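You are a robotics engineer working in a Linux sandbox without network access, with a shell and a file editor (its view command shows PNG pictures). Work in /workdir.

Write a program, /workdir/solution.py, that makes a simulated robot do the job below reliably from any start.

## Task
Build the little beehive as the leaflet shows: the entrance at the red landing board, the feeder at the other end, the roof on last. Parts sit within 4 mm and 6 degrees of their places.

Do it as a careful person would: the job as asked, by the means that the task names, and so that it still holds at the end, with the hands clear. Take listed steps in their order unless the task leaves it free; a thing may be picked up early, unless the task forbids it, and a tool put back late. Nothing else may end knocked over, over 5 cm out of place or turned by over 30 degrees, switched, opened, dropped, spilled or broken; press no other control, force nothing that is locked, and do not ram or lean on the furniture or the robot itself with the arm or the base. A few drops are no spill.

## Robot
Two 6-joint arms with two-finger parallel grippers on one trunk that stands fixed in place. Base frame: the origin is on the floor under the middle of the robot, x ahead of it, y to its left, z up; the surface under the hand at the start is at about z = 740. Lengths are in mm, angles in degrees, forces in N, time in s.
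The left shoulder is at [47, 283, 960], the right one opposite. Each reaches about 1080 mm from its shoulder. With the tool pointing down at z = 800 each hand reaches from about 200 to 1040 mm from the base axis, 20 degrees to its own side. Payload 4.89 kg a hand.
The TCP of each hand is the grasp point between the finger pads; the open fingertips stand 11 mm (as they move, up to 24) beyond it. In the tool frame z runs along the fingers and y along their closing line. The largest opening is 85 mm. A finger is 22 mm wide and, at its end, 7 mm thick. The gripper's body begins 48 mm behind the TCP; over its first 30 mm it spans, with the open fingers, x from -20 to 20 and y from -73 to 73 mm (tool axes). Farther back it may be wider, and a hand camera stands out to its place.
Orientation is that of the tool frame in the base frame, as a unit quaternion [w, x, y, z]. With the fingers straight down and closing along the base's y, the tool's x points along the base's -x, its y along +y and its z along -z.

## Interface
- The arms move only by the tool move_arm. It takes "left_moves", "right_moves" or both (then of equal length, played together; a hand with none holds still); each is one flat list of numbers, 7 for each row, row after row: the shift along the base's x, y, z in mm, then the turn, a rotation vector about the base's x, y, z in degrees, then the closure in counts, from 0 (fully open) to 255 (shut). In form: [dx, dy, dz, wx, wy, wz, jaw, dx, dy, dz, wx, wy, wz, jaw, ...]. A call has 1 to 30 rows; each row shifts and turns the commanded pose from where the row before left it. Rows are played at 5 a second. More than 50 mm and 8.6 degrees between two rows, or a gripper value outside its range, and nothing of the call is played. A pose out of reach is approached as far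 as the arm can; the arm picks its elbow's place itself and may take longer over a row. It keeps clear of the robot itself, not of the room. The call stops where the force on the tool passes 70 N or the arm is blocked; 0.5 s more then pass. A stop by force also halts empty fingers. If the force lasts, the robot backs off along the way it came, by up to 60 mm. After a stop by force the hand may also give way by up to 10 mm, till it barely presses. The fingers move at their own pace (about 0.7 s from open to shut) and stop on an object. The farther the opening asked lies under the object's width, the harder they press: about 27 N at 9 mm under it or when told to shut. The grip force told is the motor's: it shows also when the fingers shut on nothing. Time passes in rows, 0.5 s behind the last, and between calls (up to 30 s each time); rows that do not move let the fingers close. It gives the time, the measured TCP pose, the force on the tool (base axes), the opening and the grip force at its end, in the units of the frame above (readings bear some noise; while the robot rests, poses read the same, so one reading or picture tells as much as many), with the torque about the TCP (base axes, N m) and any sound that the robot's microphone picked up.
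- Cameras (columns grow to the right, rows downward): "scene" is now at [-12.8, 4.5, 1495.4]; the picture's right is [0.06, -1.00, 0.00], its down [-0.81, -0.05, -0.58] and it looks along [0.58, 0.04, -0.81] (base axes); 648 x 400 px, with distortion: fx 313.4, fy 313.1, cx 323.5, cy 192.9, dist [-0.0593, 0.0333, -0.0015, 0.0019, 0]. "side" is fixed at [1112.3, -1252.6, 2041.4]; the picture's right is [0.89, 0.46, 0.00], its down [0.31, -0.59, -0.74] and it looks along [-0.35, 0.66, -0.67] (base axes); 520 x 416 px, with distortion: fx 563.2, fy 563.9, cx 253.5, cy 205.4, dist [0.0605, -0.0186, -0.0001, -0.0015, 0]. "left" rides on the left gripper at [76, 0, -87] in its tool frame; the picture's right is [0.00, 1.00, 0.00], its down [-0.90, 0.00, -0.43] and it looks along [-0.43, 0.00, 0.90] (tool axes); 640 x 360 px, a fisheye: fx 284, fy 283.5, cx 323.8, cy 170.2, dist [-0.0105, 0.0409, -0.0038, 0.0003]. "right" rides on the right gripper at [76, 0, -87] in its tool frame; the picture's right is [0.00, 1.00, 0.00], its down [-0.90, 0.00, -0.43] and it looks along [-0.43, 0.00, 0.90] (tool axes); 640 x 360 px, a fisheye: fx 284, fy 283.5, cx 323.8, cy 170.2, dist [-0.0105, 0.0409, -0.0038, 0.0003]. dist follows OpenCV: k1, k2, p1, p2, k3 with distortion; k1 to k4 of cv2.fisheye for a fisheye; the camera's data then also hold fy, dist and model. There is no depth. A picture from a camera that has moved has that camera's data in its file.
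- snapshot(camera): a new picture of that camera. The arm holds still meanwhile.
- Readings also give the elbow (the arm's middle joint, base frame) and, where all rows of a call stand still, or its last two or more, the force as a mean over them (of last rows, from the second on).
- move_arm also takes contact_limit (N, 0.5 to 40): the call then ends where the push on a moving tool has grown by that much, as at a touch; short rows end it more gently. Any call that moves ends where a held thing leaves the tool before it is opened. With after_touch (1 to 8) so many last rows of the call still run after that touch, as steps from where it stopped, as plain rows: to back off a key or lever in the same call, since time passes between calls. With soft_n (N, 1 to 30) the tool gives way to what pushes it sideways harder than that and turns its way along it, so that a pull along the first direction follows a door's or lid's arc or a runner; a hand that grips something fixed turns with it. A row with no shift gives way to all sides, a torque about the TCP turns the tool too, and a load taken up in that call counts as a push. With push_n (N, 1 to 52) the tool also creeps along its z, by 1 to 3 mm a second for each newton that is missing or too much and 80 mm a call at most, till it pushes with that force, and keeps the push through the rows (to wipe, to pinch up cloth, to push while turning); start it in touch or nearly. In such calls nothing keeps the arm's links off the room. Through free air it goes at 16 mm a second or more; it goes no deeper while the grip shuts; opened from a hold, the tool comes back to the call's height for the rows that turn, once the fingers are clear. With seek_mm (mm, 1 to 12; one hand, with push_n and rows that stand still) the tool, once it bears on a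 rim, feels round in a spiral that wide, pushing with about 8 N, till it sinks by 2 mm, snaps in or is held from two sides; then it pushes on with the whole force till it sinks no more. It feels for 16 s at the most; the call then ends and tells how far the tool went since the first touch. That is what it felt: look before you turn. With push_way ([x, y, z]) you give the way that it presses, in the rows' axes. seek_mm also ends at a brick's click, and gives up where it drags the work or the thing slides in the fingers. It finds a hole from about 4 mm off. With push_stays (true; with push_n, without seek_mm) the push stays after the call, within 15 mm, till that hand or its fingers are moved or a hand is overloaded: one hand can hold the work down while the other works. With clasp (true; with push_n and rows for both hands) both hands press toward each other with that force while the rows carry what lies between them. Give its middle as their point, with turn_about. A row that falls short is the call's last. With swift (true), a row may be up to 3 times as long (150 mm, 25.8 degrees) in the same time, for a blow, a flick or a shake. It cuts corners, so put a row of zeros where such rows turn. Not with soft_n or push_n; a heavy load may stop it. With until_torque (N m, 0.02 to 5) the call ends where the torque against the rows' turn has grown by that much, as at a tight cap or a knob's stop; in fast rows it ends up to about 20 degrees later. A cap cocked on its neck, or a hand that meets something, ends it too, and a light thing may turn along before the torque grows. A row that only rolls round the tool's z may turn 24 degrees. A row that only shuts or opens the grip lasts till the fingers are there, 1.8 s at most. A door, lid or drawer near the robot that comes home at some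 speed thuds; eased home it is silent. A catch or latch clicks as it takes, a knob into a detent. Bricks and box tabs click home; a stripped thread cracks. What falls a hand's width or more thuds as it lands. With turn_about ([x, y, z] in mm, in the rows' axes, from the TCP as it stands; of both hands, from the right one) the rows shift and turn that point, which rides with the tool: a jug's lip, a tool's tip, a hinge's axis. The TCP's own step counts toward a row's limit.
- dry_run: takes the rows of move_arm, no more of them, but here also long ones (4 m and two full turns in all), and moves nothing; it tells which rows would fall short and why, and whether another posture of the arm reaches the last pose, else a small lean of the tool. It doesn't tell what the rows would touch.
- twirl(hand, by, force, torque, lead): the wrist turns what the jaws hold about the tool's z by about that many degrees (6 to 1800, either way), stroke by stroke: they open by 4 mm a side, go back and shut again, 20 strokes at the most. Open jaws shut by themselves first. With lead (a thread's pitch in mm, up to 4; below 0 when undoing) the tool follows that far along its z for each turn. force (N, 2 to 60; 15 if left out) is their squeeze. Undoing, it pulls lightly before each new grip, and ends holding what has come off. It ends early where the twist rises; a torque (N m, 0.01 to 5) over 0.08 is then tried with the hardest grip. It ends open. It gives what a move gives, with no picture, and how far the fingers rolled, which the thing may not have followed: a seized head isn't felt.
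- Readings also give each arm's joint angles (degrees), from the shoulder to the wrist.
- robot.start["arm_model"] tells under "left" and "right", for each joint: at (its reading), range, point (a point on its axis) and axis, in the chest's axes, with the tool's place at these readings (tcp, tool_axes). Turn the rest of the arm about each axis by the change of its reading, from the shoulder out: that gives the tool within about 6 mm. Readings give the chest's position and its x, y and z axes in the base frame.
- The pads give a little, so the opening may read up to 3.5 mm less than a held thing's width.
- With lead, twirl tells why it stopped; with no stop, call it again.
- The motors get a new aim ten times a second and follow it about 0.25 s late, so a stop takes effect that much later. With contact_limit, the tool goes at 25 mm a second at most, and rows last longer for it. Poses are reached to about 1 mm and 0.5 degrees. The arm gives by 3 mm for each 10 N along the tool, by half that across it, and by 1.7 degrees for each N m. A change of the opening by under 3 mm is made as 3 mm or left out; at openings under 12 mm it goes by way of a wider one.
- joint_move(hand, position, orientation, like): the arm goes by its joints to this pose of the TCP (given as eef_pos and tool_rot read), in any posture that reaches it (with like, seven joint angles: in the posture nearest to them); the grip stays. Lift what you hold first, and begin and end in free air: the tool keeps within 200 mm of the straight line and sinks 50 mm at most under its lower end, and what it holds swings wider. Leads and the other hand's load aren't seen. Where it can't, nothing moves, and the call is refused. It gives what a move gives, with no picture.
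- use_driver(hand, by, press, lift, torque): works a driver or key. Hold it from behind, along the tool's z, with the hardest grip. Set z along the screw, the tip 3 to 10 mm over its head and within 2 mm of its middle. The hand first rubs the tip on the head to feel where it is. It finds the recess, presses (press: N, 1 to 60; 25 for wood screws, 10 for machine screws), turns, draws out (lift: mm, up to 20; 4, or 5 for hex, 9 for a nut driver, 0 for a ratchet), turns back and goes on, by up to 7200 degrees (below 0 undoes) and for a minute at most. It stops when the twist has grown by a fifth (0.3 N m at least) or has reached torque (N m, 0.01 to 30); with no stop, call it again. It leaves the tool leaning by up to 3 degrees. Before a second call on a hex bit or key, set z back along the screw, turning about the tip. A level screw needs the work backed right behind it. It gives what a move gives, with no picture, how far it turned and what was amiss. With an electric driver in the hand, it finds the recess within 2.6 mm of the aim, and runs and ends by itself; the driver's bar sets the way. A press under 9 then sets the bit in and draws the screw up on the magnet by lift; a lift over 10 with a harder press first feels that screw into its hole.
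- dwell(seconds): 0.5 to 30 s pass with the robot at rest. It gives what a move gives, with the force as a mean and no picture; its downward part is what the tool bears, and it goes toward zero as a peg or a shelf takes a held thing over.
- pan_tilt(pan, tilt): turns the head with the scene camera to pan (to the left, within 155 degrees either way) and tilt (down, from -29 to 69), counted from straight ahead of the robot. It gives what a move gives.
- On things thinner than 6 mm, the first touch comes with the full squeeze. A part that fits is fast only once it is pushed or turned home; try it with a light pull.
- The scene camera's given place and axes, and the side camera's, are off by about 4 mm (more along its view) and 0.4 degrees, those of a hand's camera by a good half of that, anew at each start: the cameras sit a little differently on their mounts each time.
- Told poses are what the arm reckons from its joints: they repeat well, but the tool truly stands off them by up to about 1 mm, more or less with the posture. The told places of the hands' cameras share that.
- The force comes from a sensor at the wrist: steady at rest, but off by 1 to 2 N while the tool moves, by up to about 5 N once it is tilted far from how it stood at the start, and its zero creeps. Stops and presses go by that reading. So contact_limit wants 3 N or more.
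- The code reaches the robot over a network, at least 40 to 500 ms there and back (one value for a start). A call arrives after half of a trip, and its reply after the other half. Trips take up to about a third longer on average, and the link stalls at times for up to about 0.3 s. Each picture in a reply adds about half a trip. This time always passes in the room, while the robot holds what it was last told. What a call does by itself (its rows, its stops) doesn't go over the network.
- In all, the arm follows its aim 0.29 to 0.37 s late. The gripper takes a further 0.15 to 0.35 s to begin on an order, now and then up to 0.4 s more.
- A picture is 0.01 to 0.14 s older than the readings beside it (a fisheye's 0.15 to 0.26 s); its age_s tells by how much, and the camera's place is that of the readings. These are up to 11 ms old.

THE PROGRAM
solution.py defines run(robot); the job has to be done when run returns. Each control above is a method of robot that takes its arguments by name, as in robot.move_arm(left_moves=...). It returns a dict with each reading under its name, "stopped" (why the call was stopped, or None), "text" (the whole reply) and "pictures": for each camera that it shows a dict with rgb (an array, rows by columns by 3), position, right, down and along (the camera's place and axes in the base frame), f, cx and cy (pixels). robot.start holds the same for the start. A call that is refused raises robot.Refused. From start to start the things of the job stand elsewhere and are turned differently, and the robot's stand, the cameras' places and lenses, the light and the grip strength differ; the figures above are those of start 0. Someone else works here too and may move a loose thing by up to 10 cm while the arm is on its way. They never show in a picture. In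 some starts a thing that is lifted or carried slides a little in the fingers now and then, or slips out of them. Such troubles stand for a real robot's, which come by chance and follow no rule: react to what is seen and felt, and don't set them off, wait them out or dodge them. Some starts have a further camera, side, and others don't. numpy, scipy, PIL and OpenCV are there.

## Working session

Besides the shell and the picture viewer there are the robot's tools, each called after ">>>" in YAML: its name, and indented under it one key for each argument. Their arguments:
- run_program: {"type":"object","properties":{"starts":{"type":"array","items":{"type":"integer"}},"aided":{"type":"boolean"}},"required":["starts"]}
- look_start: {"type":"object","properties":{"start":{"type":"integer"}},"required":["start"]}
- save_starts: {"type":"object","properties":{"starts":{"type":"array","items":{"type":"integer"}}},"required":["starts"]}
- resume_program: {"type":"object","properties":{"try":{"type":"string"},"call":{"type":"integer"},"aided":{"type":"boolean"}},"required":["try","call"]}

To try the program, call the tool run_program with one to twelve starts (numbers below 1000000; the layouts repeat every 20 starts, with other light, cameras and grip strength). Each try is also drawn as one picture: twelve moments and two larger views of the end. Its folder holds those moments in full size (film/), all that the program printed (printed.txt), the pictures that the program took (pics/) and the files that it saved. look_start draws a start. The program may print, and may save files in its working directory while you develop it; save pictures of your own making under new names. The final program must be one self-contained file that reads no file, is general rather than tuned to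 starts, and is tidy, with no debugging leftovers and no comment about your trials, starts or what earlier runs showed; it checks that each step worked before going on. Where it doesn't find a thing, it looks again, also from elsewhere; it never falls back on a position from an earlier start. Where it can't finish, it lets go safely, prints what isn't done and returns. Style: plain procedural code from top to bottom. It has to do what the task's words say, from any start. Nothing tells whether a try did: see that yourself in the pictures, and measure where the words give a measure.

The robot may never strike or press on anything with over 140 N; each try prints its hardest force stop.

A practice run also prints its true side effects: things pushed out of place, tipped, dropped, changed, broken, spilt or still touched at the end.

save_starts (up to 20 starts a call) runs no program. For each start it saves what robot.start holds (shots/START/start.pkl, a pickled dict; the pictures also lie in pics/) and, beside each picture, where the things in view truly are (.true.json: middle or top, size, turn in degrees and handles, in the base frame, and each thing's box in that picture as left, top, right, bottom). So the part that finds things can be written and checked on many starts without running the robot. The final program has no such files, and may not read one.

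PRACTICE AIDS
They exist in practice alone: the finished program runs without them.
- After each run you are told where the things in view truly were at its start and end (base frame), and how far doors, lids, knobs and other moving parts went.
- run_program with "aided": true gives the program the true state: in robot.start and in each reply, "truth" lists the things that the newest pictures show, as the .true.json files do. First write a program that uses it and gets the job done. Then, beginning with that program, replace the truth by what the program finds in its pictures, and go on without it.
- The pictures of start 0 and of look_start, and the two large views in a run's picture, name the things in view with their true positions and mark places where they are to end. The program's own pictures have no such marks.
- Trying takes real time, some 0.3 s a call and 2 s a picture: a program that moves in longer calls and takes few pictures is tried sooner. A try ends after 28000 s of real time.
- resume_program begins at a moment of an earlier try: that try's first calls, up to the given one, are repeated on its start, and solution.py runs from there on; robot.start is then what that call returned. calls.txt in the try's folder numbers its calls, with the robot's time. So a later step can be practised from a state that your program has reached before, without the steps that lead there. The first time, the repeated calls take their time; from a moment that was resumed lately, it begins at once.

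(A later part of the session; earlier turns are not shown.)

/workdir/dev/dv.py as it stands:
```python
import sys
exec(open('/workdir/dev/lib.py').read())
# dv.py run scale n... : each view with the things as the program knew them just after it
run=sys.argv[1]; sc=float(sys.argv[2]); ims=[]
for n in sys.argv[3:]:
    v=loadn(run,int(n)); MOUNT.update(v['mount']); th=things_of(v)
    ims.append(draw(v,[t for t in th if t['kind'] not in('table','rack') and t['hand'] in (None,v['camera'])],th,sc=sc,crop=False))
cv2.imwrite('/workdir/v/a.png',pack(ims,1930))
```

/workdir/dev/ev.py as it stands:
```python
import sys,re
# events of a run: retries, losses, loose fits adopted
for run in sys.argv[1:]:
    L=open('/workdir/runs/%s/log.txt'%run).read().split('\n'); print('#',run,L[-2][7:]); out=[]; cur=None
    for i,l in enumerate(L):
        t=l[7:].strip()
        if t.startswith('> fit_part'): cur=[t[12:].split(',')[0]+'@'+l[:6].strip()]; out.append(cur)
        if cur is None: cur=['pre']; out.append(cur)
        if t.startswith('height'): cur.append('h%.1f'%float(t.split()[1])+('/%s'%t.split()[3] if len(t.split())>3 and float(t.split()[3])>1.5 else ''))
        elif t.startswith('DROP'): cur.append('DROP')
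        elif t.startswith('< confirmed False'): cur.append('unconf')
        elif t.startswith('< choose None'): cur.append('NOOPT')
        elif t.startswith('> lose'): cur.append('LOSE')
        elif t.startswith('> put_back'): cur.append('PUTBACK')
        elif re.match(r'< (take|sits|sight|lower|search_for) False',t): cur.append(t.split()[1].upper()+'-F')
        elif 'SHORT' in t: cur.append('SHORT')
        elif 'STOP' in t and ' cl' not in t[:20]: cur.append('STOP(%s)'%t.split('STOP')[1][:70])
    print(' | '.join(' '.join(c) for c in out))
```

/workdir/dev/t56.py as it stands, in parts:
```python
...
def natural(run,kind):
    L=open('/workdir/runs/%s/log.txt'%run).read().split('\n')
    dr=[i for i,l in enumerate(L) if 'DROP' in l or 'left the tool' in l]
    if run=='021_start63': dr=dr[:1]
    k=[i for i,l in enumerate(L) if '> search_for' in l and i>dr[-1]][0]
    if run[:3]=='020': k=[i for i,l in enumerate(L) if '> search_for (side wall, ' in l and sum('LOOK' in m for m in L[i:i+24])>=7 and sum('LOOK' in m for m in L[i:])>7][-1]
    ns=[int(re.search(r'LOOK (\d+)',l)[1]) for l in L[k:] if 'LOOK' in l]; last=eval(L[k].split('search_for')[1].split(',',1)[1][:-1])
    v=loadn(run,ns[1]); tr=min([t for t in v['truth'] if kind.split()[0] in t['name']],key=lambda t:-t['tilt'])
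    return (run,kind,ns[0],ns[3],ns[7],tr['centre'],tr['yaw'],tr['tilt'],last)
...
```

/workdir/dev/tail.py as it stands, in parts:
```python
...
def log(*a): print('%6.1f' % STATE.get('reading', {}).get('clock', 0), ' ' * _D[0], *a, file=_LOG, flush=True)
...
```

>>> run_program:
  starts: [23,24,25,26,27,28,30,33]
  aided: true

```text
start 23: the program ran to its end; ended at 1391 s after 501 calls; force stops 0; side effects: none; picture: runs/024_start23/film.png
truly, at the start (base frame, mm): grooved post middle [270.0, 130.0, 810.0], turned -90.0 degrees; grooved post middle [270.0, 72.0, 810.0], turned -90.0 degrees; grooved post middle [270.0, 14.0, 810.0], turned -90.0 degrees; grooved post middle [270.0, -44.0, 810.0], turned -90.0 degrees; notched side wall middle [552.0, 318.0, 803.0], turned -90.0 degrees; notched side wall middle [510.0, 318.0, 803.0], turned -90.0 degrees; plain end wall middle [468.0, 388.0, 803.0], turned -90.0 degrees; entrance wall middle [463.0, 248.0, 803.0], turned -90.0 degrees; entrance slide middle [270.0, -86.0, 781.0], turned 0.0 degrees; syrup feeder middle [502.0, -225.0, 799.0], turned -90.0 degrees; comb frame middle [502.0, -261.0, 800.0], turned -90.0 degrees; comb frame middle [502.0, -297.0, 800.0], turned -90.0 degrees; comb frame middle [502.0, -333.0, 800.0], turned -90.0 degrees; comb frame middle [502.0, -369.0, 800.0], turned -90.0 degrees; comb frame middle [502.0, -405.0, 800.0], turned -90.0 degrees; crown board middle [295.0, -348.0, 752.0], turned -93.0 degrees
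truly, at the end (base frame, mm): grooved post middle [502.0, 128.0, 815.0], turned 1.0 degrees; grooved post middle [502.0, -108.0, 816.0], turned -90.0 degrees; grooved post middle [368.0, 128.0, 815.0], turned 92.0 degrees; grooved post middle [368.0, -108.0, 816.0], turned 178.0 degrees; notched side wall middle [368.0, 10.0, 819.0], turned -90.0 degrees; notched side wall middle [502.0, 11.0, 819.0], turned 90.0 degrees; plain end wall middle [435.0, 129.0, 819.0], turned 180.0 degrees; entrance wall middle [435.0, -113.0, 819.0], turned 0.0 degrees; entrance slide middle [270.0, -86.0, 781.0], turned 0.0 degrees; syrup feeder middle [502.0, -225.0, 799.0], turned -90.0 degrees; comb frame middle [502.0, -261.0, 800.0], turned -90.0 degrees; comb frame middle [502.0, -297.0, 800.0], turned -90.0 degrees; comb frame middle [502.0, -333.0, 800.0], turned -90.0 degrees; comb frame middle [502.0, -369.0, 800.0], turned -90.0 degrees; comb frame middle [502.0, -405.0, 800.0], turned -90.0 degrees; crown board middle [295.0, -348.0, 752.0], turned -93.0 degrees
The hive is built.

start 24: the program ran to its end; ended at 2269 s after 824 calls; force stops 0; side effects: none; picture: runs/024_start24/film.png
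truly, at the start (base frame, mm): grooved post middle [470.0, 130.0, 810.0], turned -90.0 degrees; grooved post middle [470.0, 72.0, 810.0], turned -90.0 degrees; grooved post middle [470.0, 14.0, 810.0], turned -90.0 degrees; grooved post middle [470.0, -44.0, 810.0], turned -90.0 degrees; notched side wall middle [752.0, 318.0, 803.0], turned -90.0 degrees; notched side wall middle [710.0, 318.0, 803.0], turned -90.0 degrees; plain end wall middle [668.0, 388.0, 803.0], turned -90.0 degrees; entrance wall middle [663.0, 248.0, 803.0], turned -90.0 degrees; entrance slide middle [470.0, -86.0, 781.0], turned 0.0 degrees; syrup feeder middle [702.0, -225.0, 799.0], turned -90.0 degrees; comb frame middle [702.0, -261.0, 800.0], turned -90.0 degrees; comb frame middle [702.0, -297.0, 800.0], turned -90.0 degrees; comb frame middle [702.0, -333.0, 800.0], turned -90.0 degrees; comb frame middle [702.0, -369.0, 800.0], turned -90.0 degrees; comb frame middle [702.0, -405.0, 800.0], turned -90.0 degrees; crown board middle [507.0, -315.0, 752.0], turned -95.0 degrees
truly, at the end (base frame, mm): grooved post middle [700.0, -111.0, 816.0], turned -90.0 degrees; grooved post middle [568.0, 126.0, 815.0], turned 90.0 degrees; grooved post middle [702.0, 125.0, 815.0], turned 0.0 degrees; grooved post middle [567.0, -110.0, 816.0], turned -180.0 degrees; notched side wall middle [568.0, 9.0, 819.0], turned -90.0 degrees; notched side wall middle [701.0, 6.0, 819.0], turned -90.0 degrees; plain end wall middle [634.0, 126.0, 819.0], turned 179.0 degrees; entrance wall middle [663.0, 246.0, 803.0], turned 90.0 degrees; entrance slide middle [470.0, -86.0, 781.0], turned 0.0 degrees; syrup feeder middle [702.0, -225.0, 799.0], turned -90.0 degrees; comb frame middle [702.0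, -261.0, 800.0], turned -90.0 degrees; comb frame middle [702.0, -297.0, 800.0], turned -90.0 degrees; comb frame middle [702.0, -333.0, 800.0], turned -90.0 degrees; comb frame middle [702.0, -369.0, 800.0], turned -90.0 degrees; comb frame middle [702.0, -405.0, 800.0], turned -90.0 degrees; crown board middle [507.0, -315.0, 752.0], turned -95.0 degrees
solution.py:1651: UserWarning: Gimbal lock detected. Setting third angle to zero since it is not possible to uniquely determine all angles.
  if isinstance(x, (list, tuple)): return '(' + ', '.join(_short(i) for i in x[:6]) + ')'
Not fitted: entrance wall

start 25: the program ran to its end; ended at 1169 s after 414 calls; force stops 0; side effects: none; picture: runs/024_start25/film.png
truly, at the start (base frame, mm): grooved post middle [370.0, 130.0, 810.0], turned -90.0 degrees; grooved post middle [370.0, 72.0, 810.0], turned -90.0 degrees; grooved post middle [370.0, 14.0, 810.0], turned -90.0 degrees; grooved post middle [370.0, -44.0, 810.0], turned -90.0 degrees; notched side wall middle [652.0, 318.0, 803.0], turned -90.0 degrees; notched side wall middle [610.0, 318.0, 803.0], turned -90.0 degrees; plain end wall middle [568.0, 388.0, 803.0], turned -90.0 degrees; entrance wall middle [563.0, 248.0, 803.0], turned -90.0 degrees; entrance slide middle [370.0, -86.0, 781.0], turned 0.0 degrees; syrup feeder middle [602.0, -225.0, 799.0], turned -90.0 degrees; comb frame middle [602.0, -261.0, 800.0], turned -90.0 degrees; comb frame middle [602.0, -297.0, 800.0], turned -90.0 degrees; comb frame middle [602.0, -333.0, 800.0], turned -90.0 degrees; comb frame middle [602.0, -369.0, 800.0], turned -90.0 degrees; comb frame middle [602.0, -405.0, 800.0], turned -90.0 degrees; crown board middle [406.0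, -321.0, 752.0], turned -95.0 degrees
truly, at the end (base frame, mm): grooved post middle [602.0, -108.0, 816.0], turned -89.0 degrees; grooved post middle [468.0, 128.0, 815.0], turned 90.0 degrees; grooved post middle [602.0, 128.0, 815.0], turned 0.0 degrees; grooved post middle [468.0, -108.0, 816.0], turned -180.0 degrees; notched side wall middle [467.0, 11.0, 819.0], turned 90.0 degrees; notched side wall middle [601.0, 11.0, 819.0], turned -90.0 degrees; plain end wall middle [534.0, 129.0, 819.0], turned 0.0 degrees; entrance wall middle [534.0, -113.0, 819.0], turned 0.0 degrees; entrance slide middle [370.0, -86.0, 781.0], turned 0.0 degrees; syrup feeder middle [602.0, -225.0, 799.0], turned -90.0 degrees; comb frame middle [602.0, -261.0, 800.0], turned -90.0 degrees; comb frame middle [602.0, -297.0, 800.0], turned -90.0 degrees; comb frame middle [602.0, -333.0, 800.0], turned -90.0 degrees; comb frame middle [602.0, -369.0, 800.0], turned -90.0 degrees; comb frame middle [602.0, -405.0, 800.0], turned -90.0 degrees; crown board middle [406.0, -321.0, 752.0], turned -95.0 degrees
solution.py:1651: UserWarning: Gimbal lock detected. Setting third angle to zero since it is not possible to uniquely determine all angles.
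  if isinstance(x, (list, tuple)): return '(' + ', '.join(_short(i) for i in x[:6]) + ')'
solution.py:1661: UserWarning: Gimbal lock detected. Setting third angle to zero since it is not possible to uniquely determine all angles.
  log('<', name, _short(r), *([_short(a[name == 'take'])] if name in ('sits', 'take', 'confirmed') else []))
The hive is built.

start 26: the program ran to its end; ended at 1240 s after 436 calls; force stops 1, the hardest at 74 N; side effects: none; picture: runs/024_start26/film.png
truly, at the start (base frame, mm): grooved post middle [320.0, 130.0, 810.0], turned -90.0 degrees; grooved post middle [320.0, 72.0, 810.0], turned -90.0 degrees; grooved post middle [320.0, 14.0, 810.0], turned -90.0 degrees; grooved post middle [320.0, -44.0, 810.0], turned -90.0 degrees; notched side wall middle [602.0, 318.0, 803.0], turned -90.0 degrees; notched side wall middle [560.0, 318.0, 803.0], turned -90.0 degrees; plain end wall middle [518.0, 388.0, 803.0], turned -90.0 degrees; entrance wall middle [513.0, 248.0, 803.0], turned -90.0 degrees; entrance slide middle [320.0, -86.0, 781.0], turned 0.0 degrees; syrup feeder middle [552.0, -225.0, 799.0], turned -90.0 degrees; comb frame middle [552.0, -261.0, 800.0], turned -90.0 degrees; comb frame middle [552.0, -297.0, 800.0], turned -90.0 degrees; comb frame middle [552.0, -333.0, 800.0], turned -90.0 degrees; comb frame middle [552.0, -369.0, 800.0], turned -90.0 degrees; comb frame middle [552.0, -405.0, 800.0], turned -90.0 degrees; crown board middle [355.0, -329.0, 752.0], turned -84.0 degrees
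truly, at the end (base frame, mm): grooved post middle [561.0, -108.0, 819.0], turned -90.0 degrees; grooved post middle [562.0, 128.0, 820.0], turned 0.0 degrees; grooved post middle [405.0, 128.0, 821.0], turned 90.0 degrees; grooved post middle [406.0, -108.0, 822.0], turned -180.0 degrees; notched side wall middle [406.0, 9.0, 818.0], turned -90.0 degrees; notched side wall middle [561.0, 9.0, 819.0], turned -90.0 degrees; plain end wall middle [488.0, 127.0, 843.0], turned 0.0 degrees; entrance wall middle [509.0, 242.0, 803.0], turned -90.0 degrees; entrance slide middle [320.0, -86.0, 781.0], turned 0.0 degrees; syrup feeder middle [552.0, -225.0, 799.0], turned -90.0 degrees; comb frame middle [552.0, -261.0, 800.0], turned -90.0 degrees; comb frame middle [552.0, -297.0, 800.0], turned -90.0 degrees; comb frame middle [552.0, -333.0, 800.0], turned -90.0 degrees; comb frame middle [552.0, -369.0, 800.0], turned -90.0 degrees; comb frame middle [552.0, -405.0, 800.0], turned -90.0 degrees; crown board middle [355.0, -329.0, 752.0], turned -84.0 degrees
Not fitted: plain wall, entrance wall

start 27: the program ran to its end; ended at 850 s after 240 calls; force stops 0; side effects: none; picture: runs/024_start27/film.png
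truly, at the start (base frame, mm): grooved post middle [320.0, 30.0, 810.0], turned -90.0 degrees; grooved post middle [320.0, -28.0, 810.0], turned -90.0 degrees; grooved post middle [320.0, -86.0, 810.0], turned -90.0 degrees; grooved post middle [320.0, -144.0, 810.0], turned -90.0 degrees; notched side wall middle [602.0, 218.0, 803.0], turned -90.0 degrees; notched side wall middle [560.0, 218.0, 803.0], turned -90.0 degrees; plain end wall middle [518.0, 288.0, 803.0], turned -90.0 degrees; entrance wall middle [513.0, 148.0, 803.0], turned -90.0 degrees; entrance slide middle [320.0, -186.0, 781.0], turned 0.0 degrees; syrup feeder middle [552.0, -325.0, 799.0], turned -90.0 degrees; comb frame middle [552.0, -361.0, 800.0], turned -90.0 degrees; comb frame middle [552.0, -397.0, 800.0], turned -90.0 degrees; comb frame middle [552.0, -433.0, 800.0], turned -90.0 degrees; comb frame middle [552.0, -469.0, 800.0], turned -90.0 degrees; comb frame middle [552.0, -505.0, 800.0], turned -90.0 degrees; crown board middle [346.0, -427.0, 752.0], turned -87.0 degrees
truly, at the end (base frame, mm): grooved post middle [553.0, 28.0, 816.0], turned 0.0 degrees; grooved post middle [552.0, -208.0, 816.0], turned -90.0 degrees; grooved post middle [377.0, -205.0, 754.0], turned -177.0 degrees; grooved post middle [418.0, 28.0, 816.0], turned 90.0 degrees; notched side wall middle [602.0, 218.0, 803.0], turned -90.0 degrees; notched side wall middle [560.0, 218.0, 803.0], turned -90.0 degrees; plain end wall middle [518.0, 288.0, 803.0], turned -90.0 degrees; entrance wall middle [513.0, 148.0, 803.0], turned -90.0 degrees; entrance slide middle [320.0, -186.0, 781.0], turned 0.0 degrees; syrup feeder middle [552.0, -325.0, 799.0], turned -90.0 degrees; comb frame middle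 [552.0, -361.0, 800.0], turned -90.0 degrees; comb frame middle [552.0, -397.0, 800.0], turned -90.0 degrees; comb frame middle [552.0, -433.0, 800.0], turned -90.0 degrees; comb frame middle [552.0, -469.0, 800.0], turned -90.0 degrees; comb frame middle [552.0, -505.0, 800.0], turned -90.0 degrees; crown board middle [346.0, -427.0, 752.0], turned -87.0 degrees
Not fitted: post, side wall, side wall, plain wall, entrance wall

start 28: the program ran to its end; ended at 1261 s after 482 calls; force stops 0; side effects: none; picture: runs/024_start28/film.png
truly, at the start (base frame, mm): grooved post middle [270.0, 130.0, 810.0], turned -90.0 degrees; grooved post middle [270.0, 72.0, 810.0], turned -90.0 degrees; grooved post middle [270.0, 14.0, 810.0], turned -90.0 degrees; grooved post middle [270.0, -44.0, 810.0], turned -90.0 degrees; notched side wall middle [552.0, 318.0, 803.0], turned -90.0 degrees; notched side wall middle [510.0, 318.0, 803.0], turned -90.0 degrees; plain end wall middle [468.0, 388.0, 803.0], turned -90.0 degrees; entrance wall middle [463.0, 248.0, 803.0], turned -90.0 degrees; entrance slide middle [270.0, -86.0, 781.0], turned 0.0 degrees; syrup feeder middle [502.0, -225.0, 799.0], turned -90.0 degrees; comb frame middle [502.0, -261.0, 800.0], turned -90.0 degrees; comb frame middle [502.0, -297.0, 800.0], turned -90.0 degrees; comb frame middle [502.0, -333.0, 800.0], turned -90.0 degrees; comb frame middle [502.0, -369.0, 800.0], turned -90.0 degrees; comb frame middle [502.0, -405.0, 800.0], turned -90.0 degrees; crown board middle [310.0, -351.0, 752.0], turned -98.0 degrees
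truly, at the end (base frame, mm): grooved post middle [502.0, -108.0, 816.0], turned -90.0 degrees; grooved post middle [367.0, 128.0, 815.0], turned 90.0 degrees; grooved post middle [502.0, 128.0, 815.0], turned -1.0 degrees; grooved post middle [368.0, -109.0, 816.0], turned 180.0 degrees; notched side wall middle [502.0, 9.0, 819.0], turned -90.0 degrees; notched side wall middle [367.0, 9.0, 819.0], turned 90.0 degrees; plain end wall middle [434.0, 128.0, 819.0], turned 0.0 degrees; entrance wall middle [435.0, -114.0, 819.0], turned 0.0 degrees; entrance slide middle [270.0, -86.0, 781.0], turned 0.0 degrees; syrup feeder middle [502.0, -225.0, 799.0], turned -90.0 degrees; comb frame middle [502.0, -261.0, 800.0], turned -90.0 degrees; comb frame middle [502.0, -297.0, 800.0], turned -90.0 degrees; comb frame middle [502.0, -333.0, 800.0], turned -90.0 degrees; comb frame middle [502.0, -369.0, 800.0], turned -90.0 degrees; comb frame middle [502.0, -405.0, 800.0], turned -90.0 degrees; crown board middle [310.0, -351.0, 752.0], turned -98.0 degrees
solution.py:1651: UserWarning: Gimbal lock detected. Setting third angle to zero since it is not possible to uniquely determine all angles.
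  if isinstance(x, (list, tuple)): return '(' + ', '.join(_short(i) for i in x[:6]) + ')'
solution.py:1661: UserWarning: Gimbal lock detected. Setting third angle to zero since it is not possible to uniquely determine all angles.
  log('<', name, _short(r), *([_short(a[name == 'take'])] if name in ('sits', 'take', 'confirmed') else []))
The hive is built.

start 30: the program ran to its end; ended at 1433 s after 520 calls; force stops 0; side effects: none; picture: runs/024_start30/film.png
truly, at the start (base frame, mm): grooved post middle [470.0, 130.0, 810.0], turned -90.0 degrees; grooved post middle [470.0, 72.0, 810.0], turned -90.0 degrees; grooved post middle [470.0, 14.0, 810.0], turned -90.0 degrees; grooved post middle [470.0, -44.0, 810.0], turned -90.0 degrees; notched side wall middle [752.0, 318.0, 803.0], turned -90.0 degrees; notched side wall middle [710.0, 318.0, 803.0], turned -90.0 degrees; plain end wall middle [668.0, 388.0, 803.0], turned -90.0 degrees; entrance wall middle [663.0, 248.0, 803.0], turned -90.0 degrees; entrance slide middle [470.0, -86.0, 781.0], turned 0.0 degrees; syrup feeder middle [702.0, -225.0, 799.0], turned -90.0 degrees; comb frame middle [702.0, -261.0, 800.0], turned -90.0 degrees; comb frame middle [702.0, -297.0, 800.0], turned -90.0 degrees; comb frame middle [702.0, -333.0, 800.0], turned -90.0 degrees; comb frame middle [702.0, -369.0, 800.0], turned -90.0 degrees; comb frame middle [702.0, -405.0, 800.0], turned -90.0 degrees; crown board middle [518.0, -332.0, 752.0], turned -86.0 degrees
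truly, at the end (base frame, mm): grooved post middle [702.0, -108.0, 816.0], turned -88.0 degrees; grooved post middle [568.0, 128.0, 815.0], turned 90.0 degrees; grooved post middle [703.0, 128.0, 815.0], turned 0.0 degrees; grooved post middle [568.0, -109.0, 816.0], turned 180.0 degrees; notched side wall middle [568.0, 9.0, 819.0], turned 90.0 degrees; notched side wall middle [702.0, 10.0, 819.0], turned 90.0 degrees; plain end wall middle [635.0, 129.0, 819.0], turned 0.0 degrees; entrance wall middle [634.0, -114.0, 819.0], turned 0.0 degrees; entrance slide middle [470.0, -86.0, 781.0], turned 0.0 degrees; syrup feeder middle [702.0, -225.0, 799.0], turned -90.0 degrees; comb frame middle [702.0, -261.0, 800.0], turned -90.0 degrees; comb frame middle [702.0, -297.0, 800.0], turned -90.0 degrees; comb frame middle [702.0, -333.0, 800.0], turned -90.0 degrees; comb frame middle [702.0, -369.0, 800.0], turned -90.0 degrees; comb frame middle [702.0, -405.0, 800.0], turned -90.0 degrees; crown board middle [518.0, -332.0, 752.0], turned -86.0 degrees
The hive is built.

start 33: the program ran to its end; ended at 1488 s after 528 calls; force stops 0; side effects: none; picture: runs/024_start33/film.png
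truly, at the start (base frame, mm): grooved post middle [270.0, 230.0, 810.0], turned -90.0 degrees; grooved post middle [270.0, 172.0, 810.0], turned -90.0 degrees; grooved post middle [270.0, 114.0, 810.0], turned -90.0 degrees; grooved post middle [270.0, 56.0, 810.0], turned -90.0 degrees; notched side wall middle [552.0, 418.0, 803.0], turned -90.0 degrees; notched side wall middle [510.0, 418.0, 803.0], turned -90.0 degrees; plain end wall middle [468.0, 488.0, 803.0], turned -90.0 degrees; entrance wall middle [463.0, 348.0, 803.0], turned -90.0 degrees; entrance slide middle [270.0, 14.0, 781.0], turned 0.0 degrees; syrup feeder middle [502.0, -125.0, 799.0], turned -90.0 degrees; comb frame middle [502.0, -161.0, 800.0], turned -90.0 degrees; comb frame middle [502.0, -197.0, 800.0], turned -90.0 degrees; comb frame middle [502.0, -233.0, 800.0], turned -90.0 degrees; comb frame middle [502.0, -269.0, 800.0], turned -90.0 degrees; comb frame middle [502.0, -305.0, 800.0], turned -90.0 degrees; crown board middle [315.0, -225.0, 752.0], turned -87.0 degrees
truly, at the end (base frame, mm): grooved post middle [502.0, -9.0, 816.0], turned -90.0 degrees; grooved post middle [368.0, 228.0, 815.0], turned 90.0 degrees; grooved post middle [368.0, -8.0, 816.0], turned 179.0 degrees; grooved post middle [502.0, 228.0, 815.0], turned 0.0 degrees; notched side wall middle [368.0, 110.0, 819.0], turned -90.0 degrees; notched side wall middle [502.0, 110.0, 819.0], turned -90.0 degrees; plain end wall middle [434.0, 228.0, 819.0], turned -180.0 degrees; entrance wall middle [415.0, 346.0, 776.0], turned -90.0 degrees; entrance slide middle [270.0, 14.0, 781.0], turned 0.0 degrees; syrup feeder middle [502.0, -125.0, 799.0], turned -90.0 degrees; comb frame middle [502.0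, -161.0, 800.0], turned -90.0 degrees; comb frame middle [502.0, -197.0, 800.0], turned -90.0 degrees; comb frame middle [502.0, -233.0, 800.0], turned -90.0 degrees; comb frame middle [502.0, -269.0, 800.0], turned -90.0 degrees; comb frame middle [502.0, -305.0, 800.0], turned -90.0 degrees; crown board middle [315.0, -225.0, 752.0], turned -87.0 degrees
solution.py:1651: UserWarning: Gimbal lock detected. Setting third angle to zero since it is not possible to uniquely determine all angles.
  if isinstance(x, (list, tuple)): return '(' + ', '.join(_short(i) for i in x[:6]) + ')'
Not fitted: entrance wall
```

```bash
cd /workdir; python dev/ev.py 024_start23 024_start24 024_start25 024_start26 024_start27 024_start28 024_start30 024_start33 | sed -E 's/post@[0-9.]+ h[-0-9.]+ h[-0-9.]+ \| //g'
```

```text
# 024_start23  END real 2122 cpu 362
pre NOOPT NOOPT NOOPT | side wall@298.8 DROP LOWER-F LOSE h99.4 h-0.7 | side wall@487.7 LOSE TAKE-F h100.3 h-0.0 | plain wall@600.2 DROP LOWER-F LOSE unconf unconf unconf unconf unconf unconf unconf unconf LOSE TAKE-F LOSE TAKE-F h99.8 h-1.2 | entrance wall@1188.2 DROP LOWER-F LOSE h100.2 h0.2
# 024_start24  END real 3139 cpu 482
pre NOOPT NOOPT NOOPT | side wall@321.9 DROP LOWER-F LOSE h99.7 h-0.2 | side wall@525.5 h99.4 h-0.4 | plain wall@574.7 DROP LOWER-F LOSE NOOPT NOOPT h27.0 h29.1 h13.6 h12.2 h12.3 h-0.5 NOOPT h13.2 h-2.7 h100.0 h-1.6 | entrance wall@944.6 LOSE TAKE-F DROP LOWER-F LOSE NOOPT NOOPT NOOPT h28.1 h28.0 h27.7 h27.5 h27.9 h27.6 LOWER-F h27.4 h26.8 h27.0 h26.8 h26.6 h26.3 LOWER-F PUTBACK NOOPT NOOPT LOSE TAKE-F NOOPT NOOPT NOOPT h22.8 h22.9 h22.5 h22.4 h22.8 h22.4 LOWER-F h22.1 h22.0 h22.1 h22.2 h22.4 h22.1 LOWER-F PUTBACK NOOPT NOOPT LOSE unconf unconf unconf unconf unconf unconf TAKE-F NOOPT NOOPT NOOPT h16.1 h15.9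 h15.6 h-1.8 SITS-F SITS-F NOOPT NOOPT STOP( row 9 (left hand): the held thing left the tool; the commanded pose i) LOSE TAKE-F NOOPT NOOPT STOP( row 8 (left hand): the held thing left the tool; the commanded pose i) LOSE TAKE-F
# 024_start25  END real 1783 cpu 242
pre NOOPT NOOPT NOOPT | side wall@326.2 DROP LOWER-F LOSE h99.5 h-0.5 | side wall@537.3 h100.0 h-1.1 | plain wall@587.0 DROP LOWER-F LOSE unconf unconf NOOPT NOOPT h14.1 h-0.6 NOOPT h13.7 h2.5 h2.4 h0.0 h100.0 h-2.2 | entrance wall@950.4 DROP LOWER-F LOSE h99.3 h0.1
# 024_start26  END real 2029 cpu 413
pre NOOPT NOOPT NOOPT | side wall@304.6 DROP LOWER-F LOSE h100.3 h0.1 | side wall@491.1 h100.0 h-1.2 | plain wall@540.9 DROP LOWER-F LOSE NOOPT STOP( row 8 (left hand): the force on the tool passed its limit at 74 N (th) LOSE TAKE-F NOOPT LOSE unconf unconf TAKE-F h104.0 h53.4 h50.3 h0.4 SITS-F SITS-F LOSE SEARCH_FOR-F SEARCH_FOR-F
# 024_start27  END real 1430 cpu 310
pre NOOPT NOOPT NOOPT | post@245.7 h17.4 h17.4 h17.2 h17.0 h14.7 h16.6 LOWER-F h5.4 h-0.3 | post@401.3 STOP( row 17 (right hand): the held thing left the tool; the commanded pose) LOWER-F LOSE NOOPT NOOPT NOOPT NOOPT LOSE NOOPT NOOPT NOOPT NOOPT LOSE NOOPT NOOPT NOOPT NOOPT LOSE NOOPT NOOPT NOOPT NOOPT LOSE
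# 024_start28  END real 1875 cpu 238
pre NOOPT NOOPT NOOPT | side wall@306.9 DROP LOWER-F LOSE NOOPT NOOPT NOOPT NOOPT h24.4 h24.1 h24.1 h13.7 h0.1 h99.5 h-0.7 | side wall@590.9 NOOPT NOOPT h13.3 h2.3 h3.0 h-0.3 h99.8 h-0.9 | plain wall@703.5 DROP LOWER-F LOSE NOOPT LOSE TAKE-F NOOPT NOOPT h13.7 h2.1 h1.5 NOOPT h14.1 h4.3 h4.4 h3.6 h100.2 h-1.1 | entrance wall@1055.2 DROP LOWER-F LOSE h99.8 h1.3
# 024_start30  END real 2059 cpu 322
pre NOOPT NOOPT NOOPT | side wall@306.4 DROP LOWER-F LOSE NOOPT h14.6 h2.8 h12.7 h4.1 STOP( row 3 (left hand): the arm was blocked (forearm on something outside)) SITS-F h100.1 h-0.2 | side wall@582.5 LOSE TAKE-F h100.8 h-0.5 | plain wall@700.0 DROP LOWER-F LOSE unconf unconf unconf unconf unconf unconf unconf unconf unconf unconf STOP( row 5 (left hand): the held thing left the tool; the commanded pose i) LOSE unconf unconf TAKE-F h99.6 h-2.1 | entrance wall@1226.1 DROP LOWER-F LOSE h101.7 h0.2
# 024_start33  END real 2274 cpu 370
pre NOOPT NOOPT NOOPT | side wall@316.0 DROP LOWER-F LOSE h100.1 h-0.5 | side wall@512.5 h99.8 h-1.3 | plain wall@559.7 DROP LOWER-F LOSE unconf unconf NOOPT NOOPT h36.0 h33.4 h30.6 h29.7 h29.1 h26.9 LOWER-F h24.8 h24.8 h24.8 h13.7 h9.9 h10.0 h1.7 SITS-F NOOPT h13.4 h-2.8 h99.5 h-1.1 | entrance wall@1025.2 LOSE TAKE-F DROP LOWER-F LOSE NOOPT NOOPT NOOPT NOOPT NOOPT NOOPT NOOPT NOOPT LOSE NOOPT NOOPT NOOPT NOOPT NOOPT NOOPT NOOPT NOOPT LOSE NOOPT NOOPT NOOPT NOOPT NOOPT NOOPT NOOPT NOOPT LOSE NOOPT NOOPT NOOPT NOOPT
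```

```bash
cd /workdir; cat > dev/tr.py <<'EOF'
import sys,re
# tr.py run t0 t1 [level]: the main lines of a log between two times
run=sys.argv[1]; t0,t1=float(sys.argv[2]),float(sys.argv[3]); lvl=int(sys.argv[4]) if len(sys.argv)>4 else 0
for l in open('/workdir/runs/%s/log.txt'%run):
    try: t=float(l[:6])
    except ValueError: print(l.rstrip()); continue
    s=l[7:].strip()
    if not t0<=t<=t1: continue
    if lvl==0 and not (re.match(r'(< (choose|take|confirmed|sits|lower|search_for|find )|> (fit_part|put_back|set_anew)|DROP|height|DRY)',s) or 'TRUE' in s or ('STOP' in s and ' cl' not in s[:20])): continue
    if lvl==1 and re.match(r'(fit (rails|notch|post\'s)|best rack|[<>] sight|> (find|choose|lower|deliver|sits|confirmed|lose|take)|< (lose|let_go))',s): continue
    print(l[:6],re.sub(r'\.\d(?=[,\]])','',s).replace(', ',',')[:190])
EOF
python dev/tr.py 024_start26 560 1300
```

```text
 561.5 < take True plain wall[-0,0,92,180,0,-0]m0.75
 561.5 DROP plain wall 3
 572.1 LOOK 69 left TRUE grooved post off [-65,0,-152] yaw -92.0 tilt 0
 572.1 < lower False
 585.5 < find (plain wall[508,291,802,85,-81,4]m0.28)
 623.7 < confirmed True plain wall[508,291,802,85,-81,4]m0.28
 623.7 < confirmed True plain wall[508,291,802,85,-81,4]m0.28
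 623.7 < search_for True
 623.7 < choose None
 623.7 > set_anew (plain wall[510,293,799,88,-82,1]m0.29)
 623.7 < choose (left,plain wall[510,293,799,88,-82,1]m0.29,grip[53,-0,104,180,45,-0],[0,0,0,0,0,0])
 643.6 . 253 l 24  [500,184,862] err [96,-23,15] [-1,-1,0] F [2,-1,3] [-0.45,0.13,0.36] w 19.1 32.0 STOP row 8 (left hand): the force on the tool passed its limit at 74 N (the readings are from aft
 664.5 < find (plain wall[522,417,797,87,77,-2]m0.54,plain wall[513,248,798,-7,-60,96]m0.41)
 702.8 < confirmed True plain wall[522,417,797,87,77,-2]m0.54
 702.8 < confirmed True plain wall[522,417,797,87,77,-2]m0.54
 702.8 < search_for True
 702.8 < take False plain wall[512,291,798,73,-83,16]m0.44
 702.8 < choose None
 702.8 > set_anew (plain wall[514,417,797,91,84,1]m0.50)
 702.8 < choose (left,plain wall[514,417,797,91,84,1]m0.50,grip[-53,0,104,180,45,180],[0,0,0,0,0,180])
 734.4 < find (plain wall[514,350,793,10,-64,-100]m0.34)
 773.0 < confirmed False plain wall[514,350,793,10,-64,-100]m0.34
 773.0 < confirmed False plain wall[514,350,793,10,-64,-100]m0.34
 806.8 < find (plain wall[522,421,799,99,75,10]m0.53)
 861.8 < confirmed True plain wall[522,421,799,99,75,10]m0.53
 861.8 < confirmed True plain wall[522,421,799,99,75,10]m0.53
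 861.8 < search_for True
 861.8 < take False plain wall[514,417,797,92,84,2]m0.52
 861.8 < choose (left,plain wall[527,360,747,9,0,-89]m0.36,grip[-0,0,92,180,0,180],[-118,0,0,0,0,90])
 896.2 < take True plain wall[-0,0,93,180,0,180]m0.69
 901.8 LOOK 108 left TRUE plain end wall off [-2,-0,-0] yaw -0.1 tilt 2
 905.1 LOOK 109 left TRUE plain end wall off [-1,-0,-0] yaw 0.5 tilt 1
 911.3 LOOK 110 left TRUE plain end wall off [-4,-0,1] yaw -0.1 tilt 8
 911.3 height 104.00 lean 0.7
 917.3 height 53.42 lean 0.3
 921.2 height 50.28 lean 0.1
 927.6 height 0.38 lean 0.1
 927.6 < lower True
 935.9 < sits False plain wall[483,128,783,-0,4,0]m0.33
 957.6 < sits False plain wall[483,128,785,0,4,0]m0.16
 978.1 < find ()
1018.3 < find ()
1082.6 < find ()
1082.6 < search_for False
1142.6 < find ()
1206.7 < find ()
1206.7 < search_for False
```

```bash
cd /workdir; python dev/tr.py 024_start26 861 936 1; python dev/dv.py 024_start26 1.5 108 109 110 111
```

```text
 861.8 . 319 l 19  [557,400,928] err [0,0,-0] [-0,-0,0] F [-0,0,-0] [-0.13,-0.01,0.04] w 85.0 0.0
 861.8 LOOK 104 left
 861.8 fit plain wall  d [-5.33,-1.67,1.25,-1,5.03,-0.41] sup 0.34 n 457 [518,418,798,91,80,2]
 861.8 fit plain wall  d [-5.67,5,4.73,4.76,2.14,-0.44] sup 0.36 n 528 [509,360,856,170,-0,90]
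 861.8 < confirmed True plain wall[522,421,799,99,75,10]m0.53
 861.8 < confirmed True plain wall[522,421,799,99,75,10]m0.53
 861.8 < search_for True
 861.8 < take False plain wall[514,417,797,92,84,2]m0.52
 861.8 < set_anew True
 861.8 < choose (left,plain wall[527,360,747,9,0,-89]m0.36,grip[-0,0,92,180,0,180],[-118,0,0,0,0,90])
 861.8 > measure_hive (left)
 869.8 . 322 l 30  [492,53,972] err [0,1,0] [0,-0,0] F [0,1,-0] [-0.12,0.05,0.02] w 85.0 0.0
 872.0 . 323 l 7  [483,10,972] err [-0,-0,0] [-0,0,-0] F [0,0,-0] [-0.11,0.08,0] w 85.0 0.0
 872.0 LOOK 105 left
 879.0 . 325 l 30  [483,9,972] err [-0,-0,0] [0,0,0] F [0,0,-0] [-0.12,0.05,0.01] w 85.0 0.0
 879.0 LOOK 106 left
 879.0 best floor  1 d [0,-0,-0,-0,0,-0] sup 0.55
 879.0 best floor  1 d [0,-0,-0,-0,0,-0] sup 0.55
 879.0 fit floor  d [0.02,-0.01,-0.05,-0.01,0,-0] sup 0.55 n 2021 [483,9,763,-0,0,-89]
 879.0 < measure_hive None
 883.9 . 327 l 17  [502,360,896] err [0,0,-0] [-0,-0,-0] F [0,0,-0] [-0.07,0.07,0.01] w 85.0 0.0
 883.9 LOOK 107 left
 883.9 fit plain wall  d [2.16,-0.83,0.09,0.29,0.66,0.06] sup 0.69 n 56 [526,359,747,9,0,-89]
 886.5 . 329 l 4  [502,360,896] err [0,0,0] [-0,-0,-0] F [0,0,0] [-0.11,0.07,0] w 22.2 0.0
 888.1 . 330 l 4  [502,356,883] err [-0,-0,-0] [0,0,-0] F [-0,1,-0] [-0.18,0,0] w 22.2 0.0
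 892.0 . 331 l 16 cl6 [510,357,839] err [-0,0,0] [0,0,-0] F [0,0,-0] [-0.08,0,0.01] w 22.2 0.0
 894.2 . 332 l 4  [510,357,839] err [-0,0,-0] [-0,1,0] F [1,0,0] [-0,1.03,-0.03] w 11.7 31.0
 896.2 . 333 l 6  [508,357,862] err [-2,-0,-2] [0,0,-0] F [-8,0,-5] [-0.03,0.95,-0.09] w 10.5 31.0
 896.2 < take True plain wall[-0,0,93,180,0,180]m0.69
 901.8 . 334 l 24  [485,128,1008] err [2,0,2] [1,-0,0] F [0,1,-1] [-0.19,0.01,0.01] w 10.1 32.0
 901.8 LOOK 108 left TRUE plain end wall off [-2,-0,-0] yaw -0.1 tilt 2
 901.8 best plain wall left 1 d [-0,0,-0,-0,-0,-0] sup 0.59
 901.8 best plain wall left 11 d [0,0,-2,-0,0,-0] sup 0.60
 901.8 best plain wall left 4 d [-3,0,-1,-0,-0,-0] sup 0.66
 901.8 best floor  1 d [-0,0,0,0,-0,0] sup 0.64
 901.8 best floor  1 d [-0,0,0,0,-0,0] sup 0.64
 905.1 . 336 l 8 cl8 [483,127,979] err [-0,-0,0] [-0,-0,0] F [0,0,-0] [-0.11,0.08,0.02] w 10.1 32.0
 905.1 LOOK 109 left TRUE plain end wall off [-1,-0,-0] yaw 0.5 tilt 1
 905.1 best plain wall left 1 d [0,0,-0,-0,-0,0] sup 0.63
 905.1 best plain wall left 11 d [0,0,-2,-0,0,0] sup 0.65
 905.1 best plain wall left 4 d [-3,0,-1,-0,-0,0] sup 0.72
 905.1 best floor  1 d [-0,0,0,0,-0,0] sup 0.61
 905.1 best floor  1 d [0,0,0,0,-0,0] sup 0.61
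 907.7 . 338 l 6 cl8 [483,127,971] err [-0,0,0] [-0,-0,0] F [0,0,-1] [-0.11,0.05,0.02] w 10.1 32.0
 911.3 . 339 l 14 cl8 [484,127,959] err [1,0,2] [-0,0,-0] F [1,1,3] [-0.07,0.33,0.01] w 10.1 32.0
 911.3 LOOK 110 left TRUE plain end wall off [-4,-0,1] yaw -0.1 tilt 8
 911.3 best plain wall left 1 d [0,0,0,-0,0,0] sup 0.42
 911.3 best plain wall left 11 d [-0,-0,2,0,0,-0] sup 0.41
 911.3 best plain wall left 4 d [-9,0,1,-0,0,0] sup 0.55
 911.3 best floor  1 d [-0,0,-0,-0,-0,-0] sup 0.37
 911.3 best floor  1 d [-0,6,-0,0,-0,-0] sup 0.31
 911.3 height 104.00 lean 0.7
 915.5 . 341 l 23 cl10 [492,127,908] err [-1,0,49] [-0,0,0] F [2,0,1] [-0.13,0.06,0.01] w 10.1 32.0 STOP row 14 (left hand):  row's lin
 917.3 . 342 l 30 cl10 [492,127,909] err [-0,-0,42] [-0,0,0] F [2,0,2] [-0.08,0,0] w 10.1 32.0 STOP row 6 (left hand):  row's line
 917.3 height 53.42 lean 0.3
 918.9 . 343 l 12 cl18 [492,127,907] err [-0,-0,48] [-0,0,0] F [1,0,1] [-0.08,0.16,0] w 10.1 32.0 STOP row 5 (left hand):  row's line
 921.2 . 344 l 30 cl18 [492,127,905] err [-0,-0,41] [-0,-0,0] F [3,0,-1] [-0.12,-0.24,0.01] w 10.1 31.0 STOP row 9 (left hand):  row's line
 921.2 height 50.28 lean 0.1
 924.4 . 345 l 12 cl28 [494,127,867] err [0,-0,7] [-0,-0,-0] F [4,1,15] [0.01,0,0] w 10.1 32.0
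 927.6 . 346 l 12 cl28 [493,127,856] err [0,-0,3] [0,0,-0] F [-0,0,23] [-0.26,-0.02,0.08] w 10.1 32.0
 927.6 height 0.38 lean 0.1
 927.6 < lower True
 927.6 > let_go (plain wall[10,0,92,179,-0,179]m0.69)
 930.8 . 347 l 4  [493,127,856] err [0,0,0] [-0,-0,0] F [-0,1,-0] [-0.14,-0.06,0.03] w 14.0 0.0
 933.1 . 348 l 8  [492,128,904] err [-1,1,-10] [0,0,0] F [0,0,-1] [-0.06,0.03,-0.01] w 14.0 0.0
 935.9 . 349 l 4  [492,128,904] err [0,0,0] [-0,0,-0] F [0,0,-1] [-0.09,0,0] w 85.0 0.0
 935.9 LOOK 111 left
 935.9 best floor  1 d [0,2,-0,-0,0,-0] sup 0.24
 935.9 best floor  1 d [0,2,-0,-0,0,-0] sup 0.24
 935.9 best plain wall  1 d [-0,0,-0,-0,-0,0] sup 0.18
 935.9 best plain wall  18 d [4,-0,19,0,4,-0] sup 0.33
 935.9 < sits False plain wall[483,128,783,-0,4,0]m0.33
```

View /workdir/v/a.png

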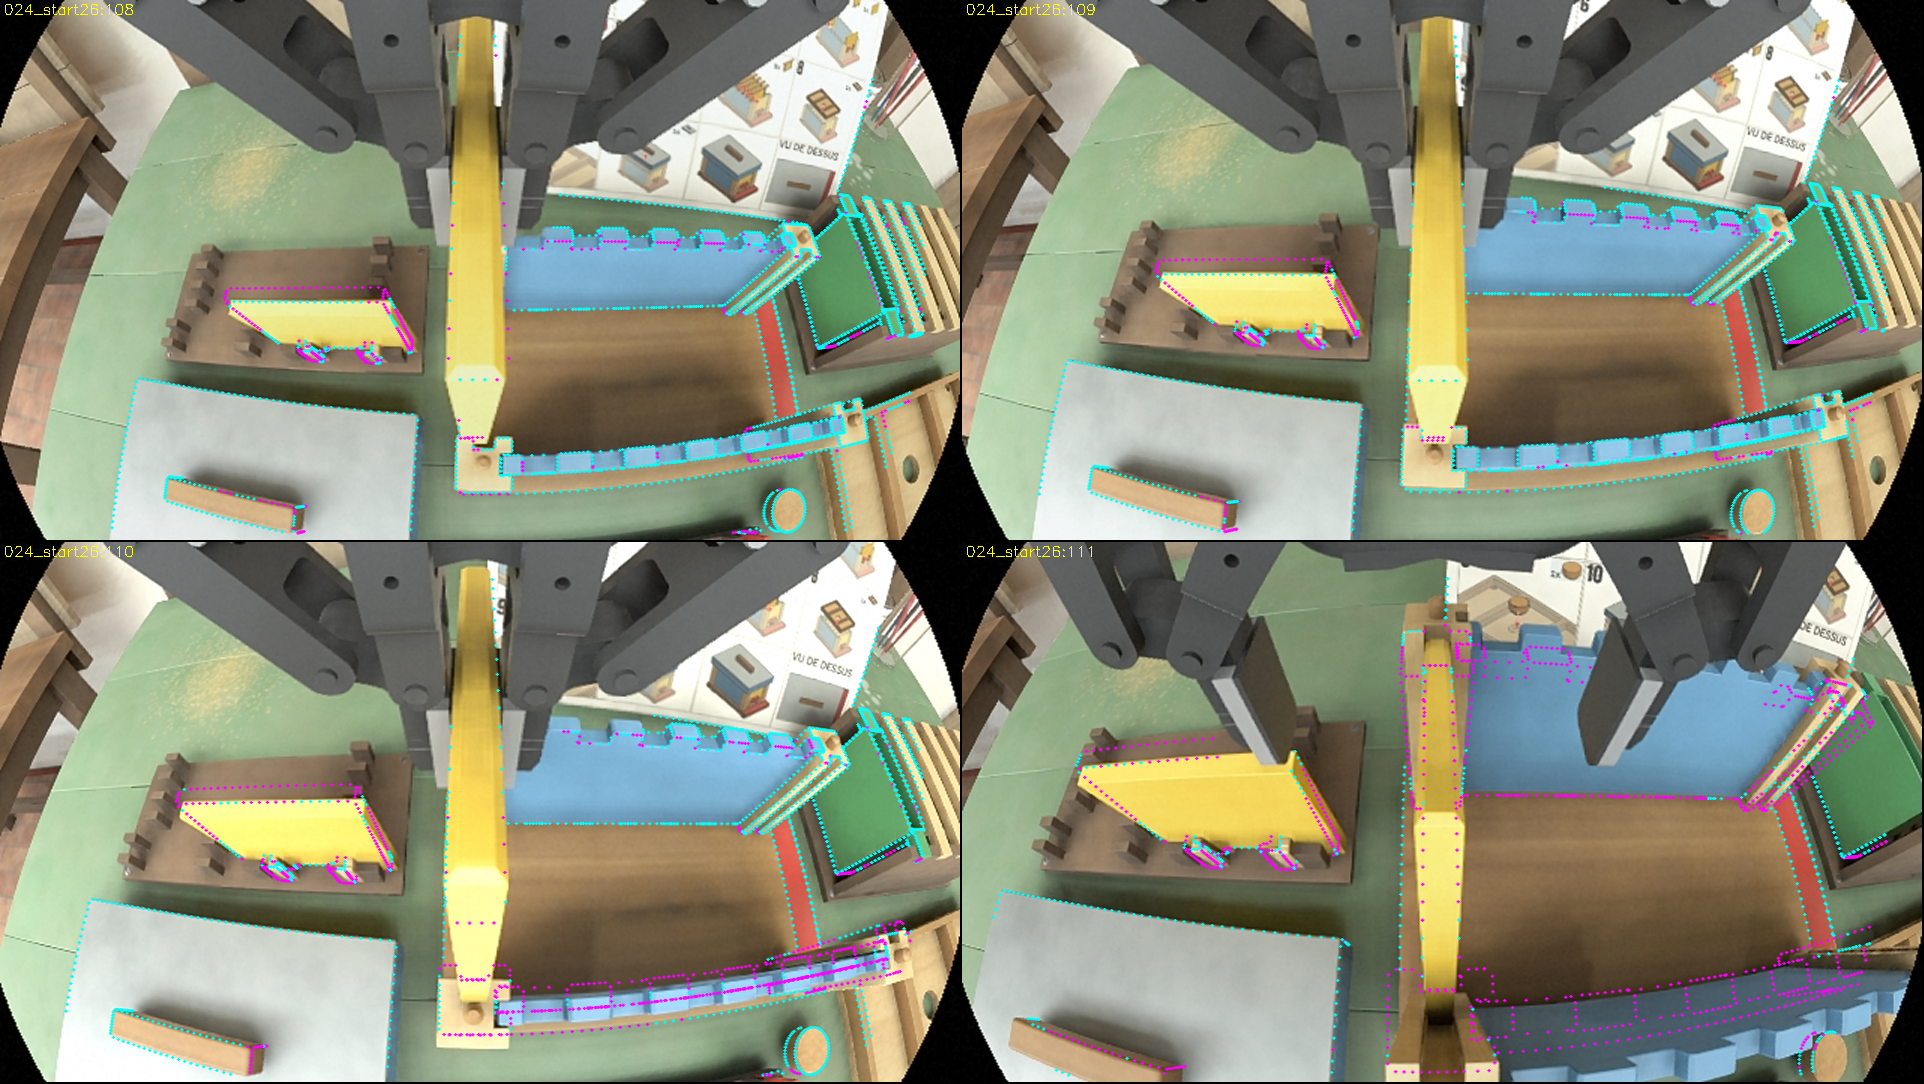

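```bash
cd /workdir; cat > dev/t59.py <<'EOF'
import glob,re,numpy as np,collections
S=collections.defaultdict(list); esc=[]
for f in sorted(glob.glob('/workdir/runs/0[12]*/log.txt')):
    run=f.split('/')[-2]
    if int(run[:3])<16: continue
    L=open(f).read().split('\n'); kind=None; last=None; prevF=None; hs=[]
    for i,l in enumerate(L):
        t=l[7:].strip()
        if t.startswith('> lower'): kind=t[9:].split('[')[0]+('@rack' if 'rack[' in t else ''); hs=[]; first=True; t0=l[:6]
        m=re.match(r'\. \d+ [lr] (\d+) (cl\d+)? *\[.*F (\[.*?\]) (\[.*?\]) w',t)
        if m: prevF=last; last=(m[2],np.array(eval(m[3])),np.array(eval(m[4])),'STOP' in t)
        if t.startswith('height') and kind and last and prevF:
            h=float(t.split()[1]); hs.append('%s:%.0f'%(last[0],h))
            if last[0]=='cl8': S[kind].append((np.linalg.norm((last[2]-prevF[2])[:2]),np.linalg.norm(last[1]-prevF[1]),last[3],run,l[:6],h))
        if t.startswith('< lower') and any(h.startswith(('cl18','cl28')) for h in hs): esc.append((run,t0,kind,' '.join(hs),t[8:]))
for k,v in S.items():
    a=np.array([x[0] for x in v if not x[2]]); b=np.array([x[1] for x in v if not x[2]])
    if len(a): print(k,len(v),'torque pct',np.round(np.percentile(a,[50,90,99,100]),2),'F',np.round(np.percentile(b,[50,90,99,100]),1),[(x[3],x[4].strip(),round(x[0],2)) for x in v if not x[2] and x[0]>0.2 and 'wall' in k][:8])
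for e in esc: print(*e)
EOF
python dev/t59.py
```

```text
post 330 torque pct [0.08 0.17 0.34 0.4 ] F [0.7 1.5 2.5 2.8] []
slide@rack 24 torque pct [0.05 0.1  0.11 0.11] F [0.6 4.2 4.4 4.4] []
side wall 96 torque pct [0.07 0.12 0.18 0.2 ] F [0.6 1.  1.4 1.5] []
plain wall 45 torque pct [0.07 0.13 0.26 0.28] F [0.6 1.1 5.6 6.1] [('020_start18', '730.3', np.float64(0.24)), ('024_start26', '911.3', np.float64(0.28))]
entrance wall 42 torque pct [0.06 0.14 0.21 0.22] F [0.5 1.1 1.7 1.7] [('020_start0', '816.9', np.float64(0.21)), ('022_start108', '493.6', np.float64(0.22))]
slide 42 torque pct [0.08 0.14 0.18 0.19] F [0.8 1.4 3.5 4.3] []
feeder 34 torque pct [0.1  0.21 0.25 0.26] F [1.5 3.5 3.9 4. ] []
frame 170 torque pct [0.07 0.16 0.29 0.36] F [0.8 2.2 3.8 4.4] []
crown board 34 torque pct [0.07 0.17 0.31 0.33] F [0.6 1.4 4.3 4.6] []
cork 34 torque pct [0.06 0.14 0.23 0.25] F [0.6 3.3 5.1 5.3] []
roof 34 torque pct [0.07 0.11 0.16 0.18] F [0.5 0.8 1.2 1.3] []
plain wall@rack 20 torque pct [0.05 0.08 0.09 0.09] F [0.5 0.7 1.1 1.1] []
entrance wall@rack 25 torque pct [0.06 0.06 0.06 0.06] F [3.5 3.5 3.5 3.5] []
side wall@rack 6 torque pct [0.11 0.18 0.2  0.2 ] F [0.9 1.2 1.3 1.3] [('024_start28', '631.6', np.float64(0.2))]
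020_start18 1647.0 crown board cl8:3 cl10:2 cl18:1 True
020_start18 1686.4 cork cl8:5 cl10:5 cl18:3 cl28:0 True
020_start18 1865.6 roof cl8:20 cl10:3 cl18:3 cl28:3 True
021_start71  585.3 slide cl8:26 cl10:25 cl18:25 cl28:24 True
022_start102  648.4 slide cl8:34 cl8:23 cl10:2 cl18:2 cl28:2 True
024_start24  766.7 plain wall@rack cl8:27 cl8:29 cl8:14 cl10:12 cl18:12 cl28:-1 True
024_start24 2020.4 entrance wall@rack cl8:16 cl10:16 cl18:16 cl28:-2 True
024_start25  852.4 plain wall@rack cl8:14 cl10:3 cl18:2 cl28:0 True
024_start26  896.2 plain wall cl8:104 cl10:53 cl18:50 cl28:0 True
024_start28  612.7 side wall@rack cl8:13 cl10:2 cl18:3 cl28:-0 True
024_start28  904.8 plain wall@rack cl8:14 cl10:2 cl18:1 True
024_start28  954.1 plain wall@rack cl8:14 cl10:4 cl18:4 cl28:4 True
024_start30  456.9 side wall@rack cl8:15 cl10:3 cl18:13 cl28:4 True
024_start33  845.0 plain wall@rack cl8:25 cl8:25 cl8:25 cl8:14 cl10:10 cl18:10 cl28:2 True
```

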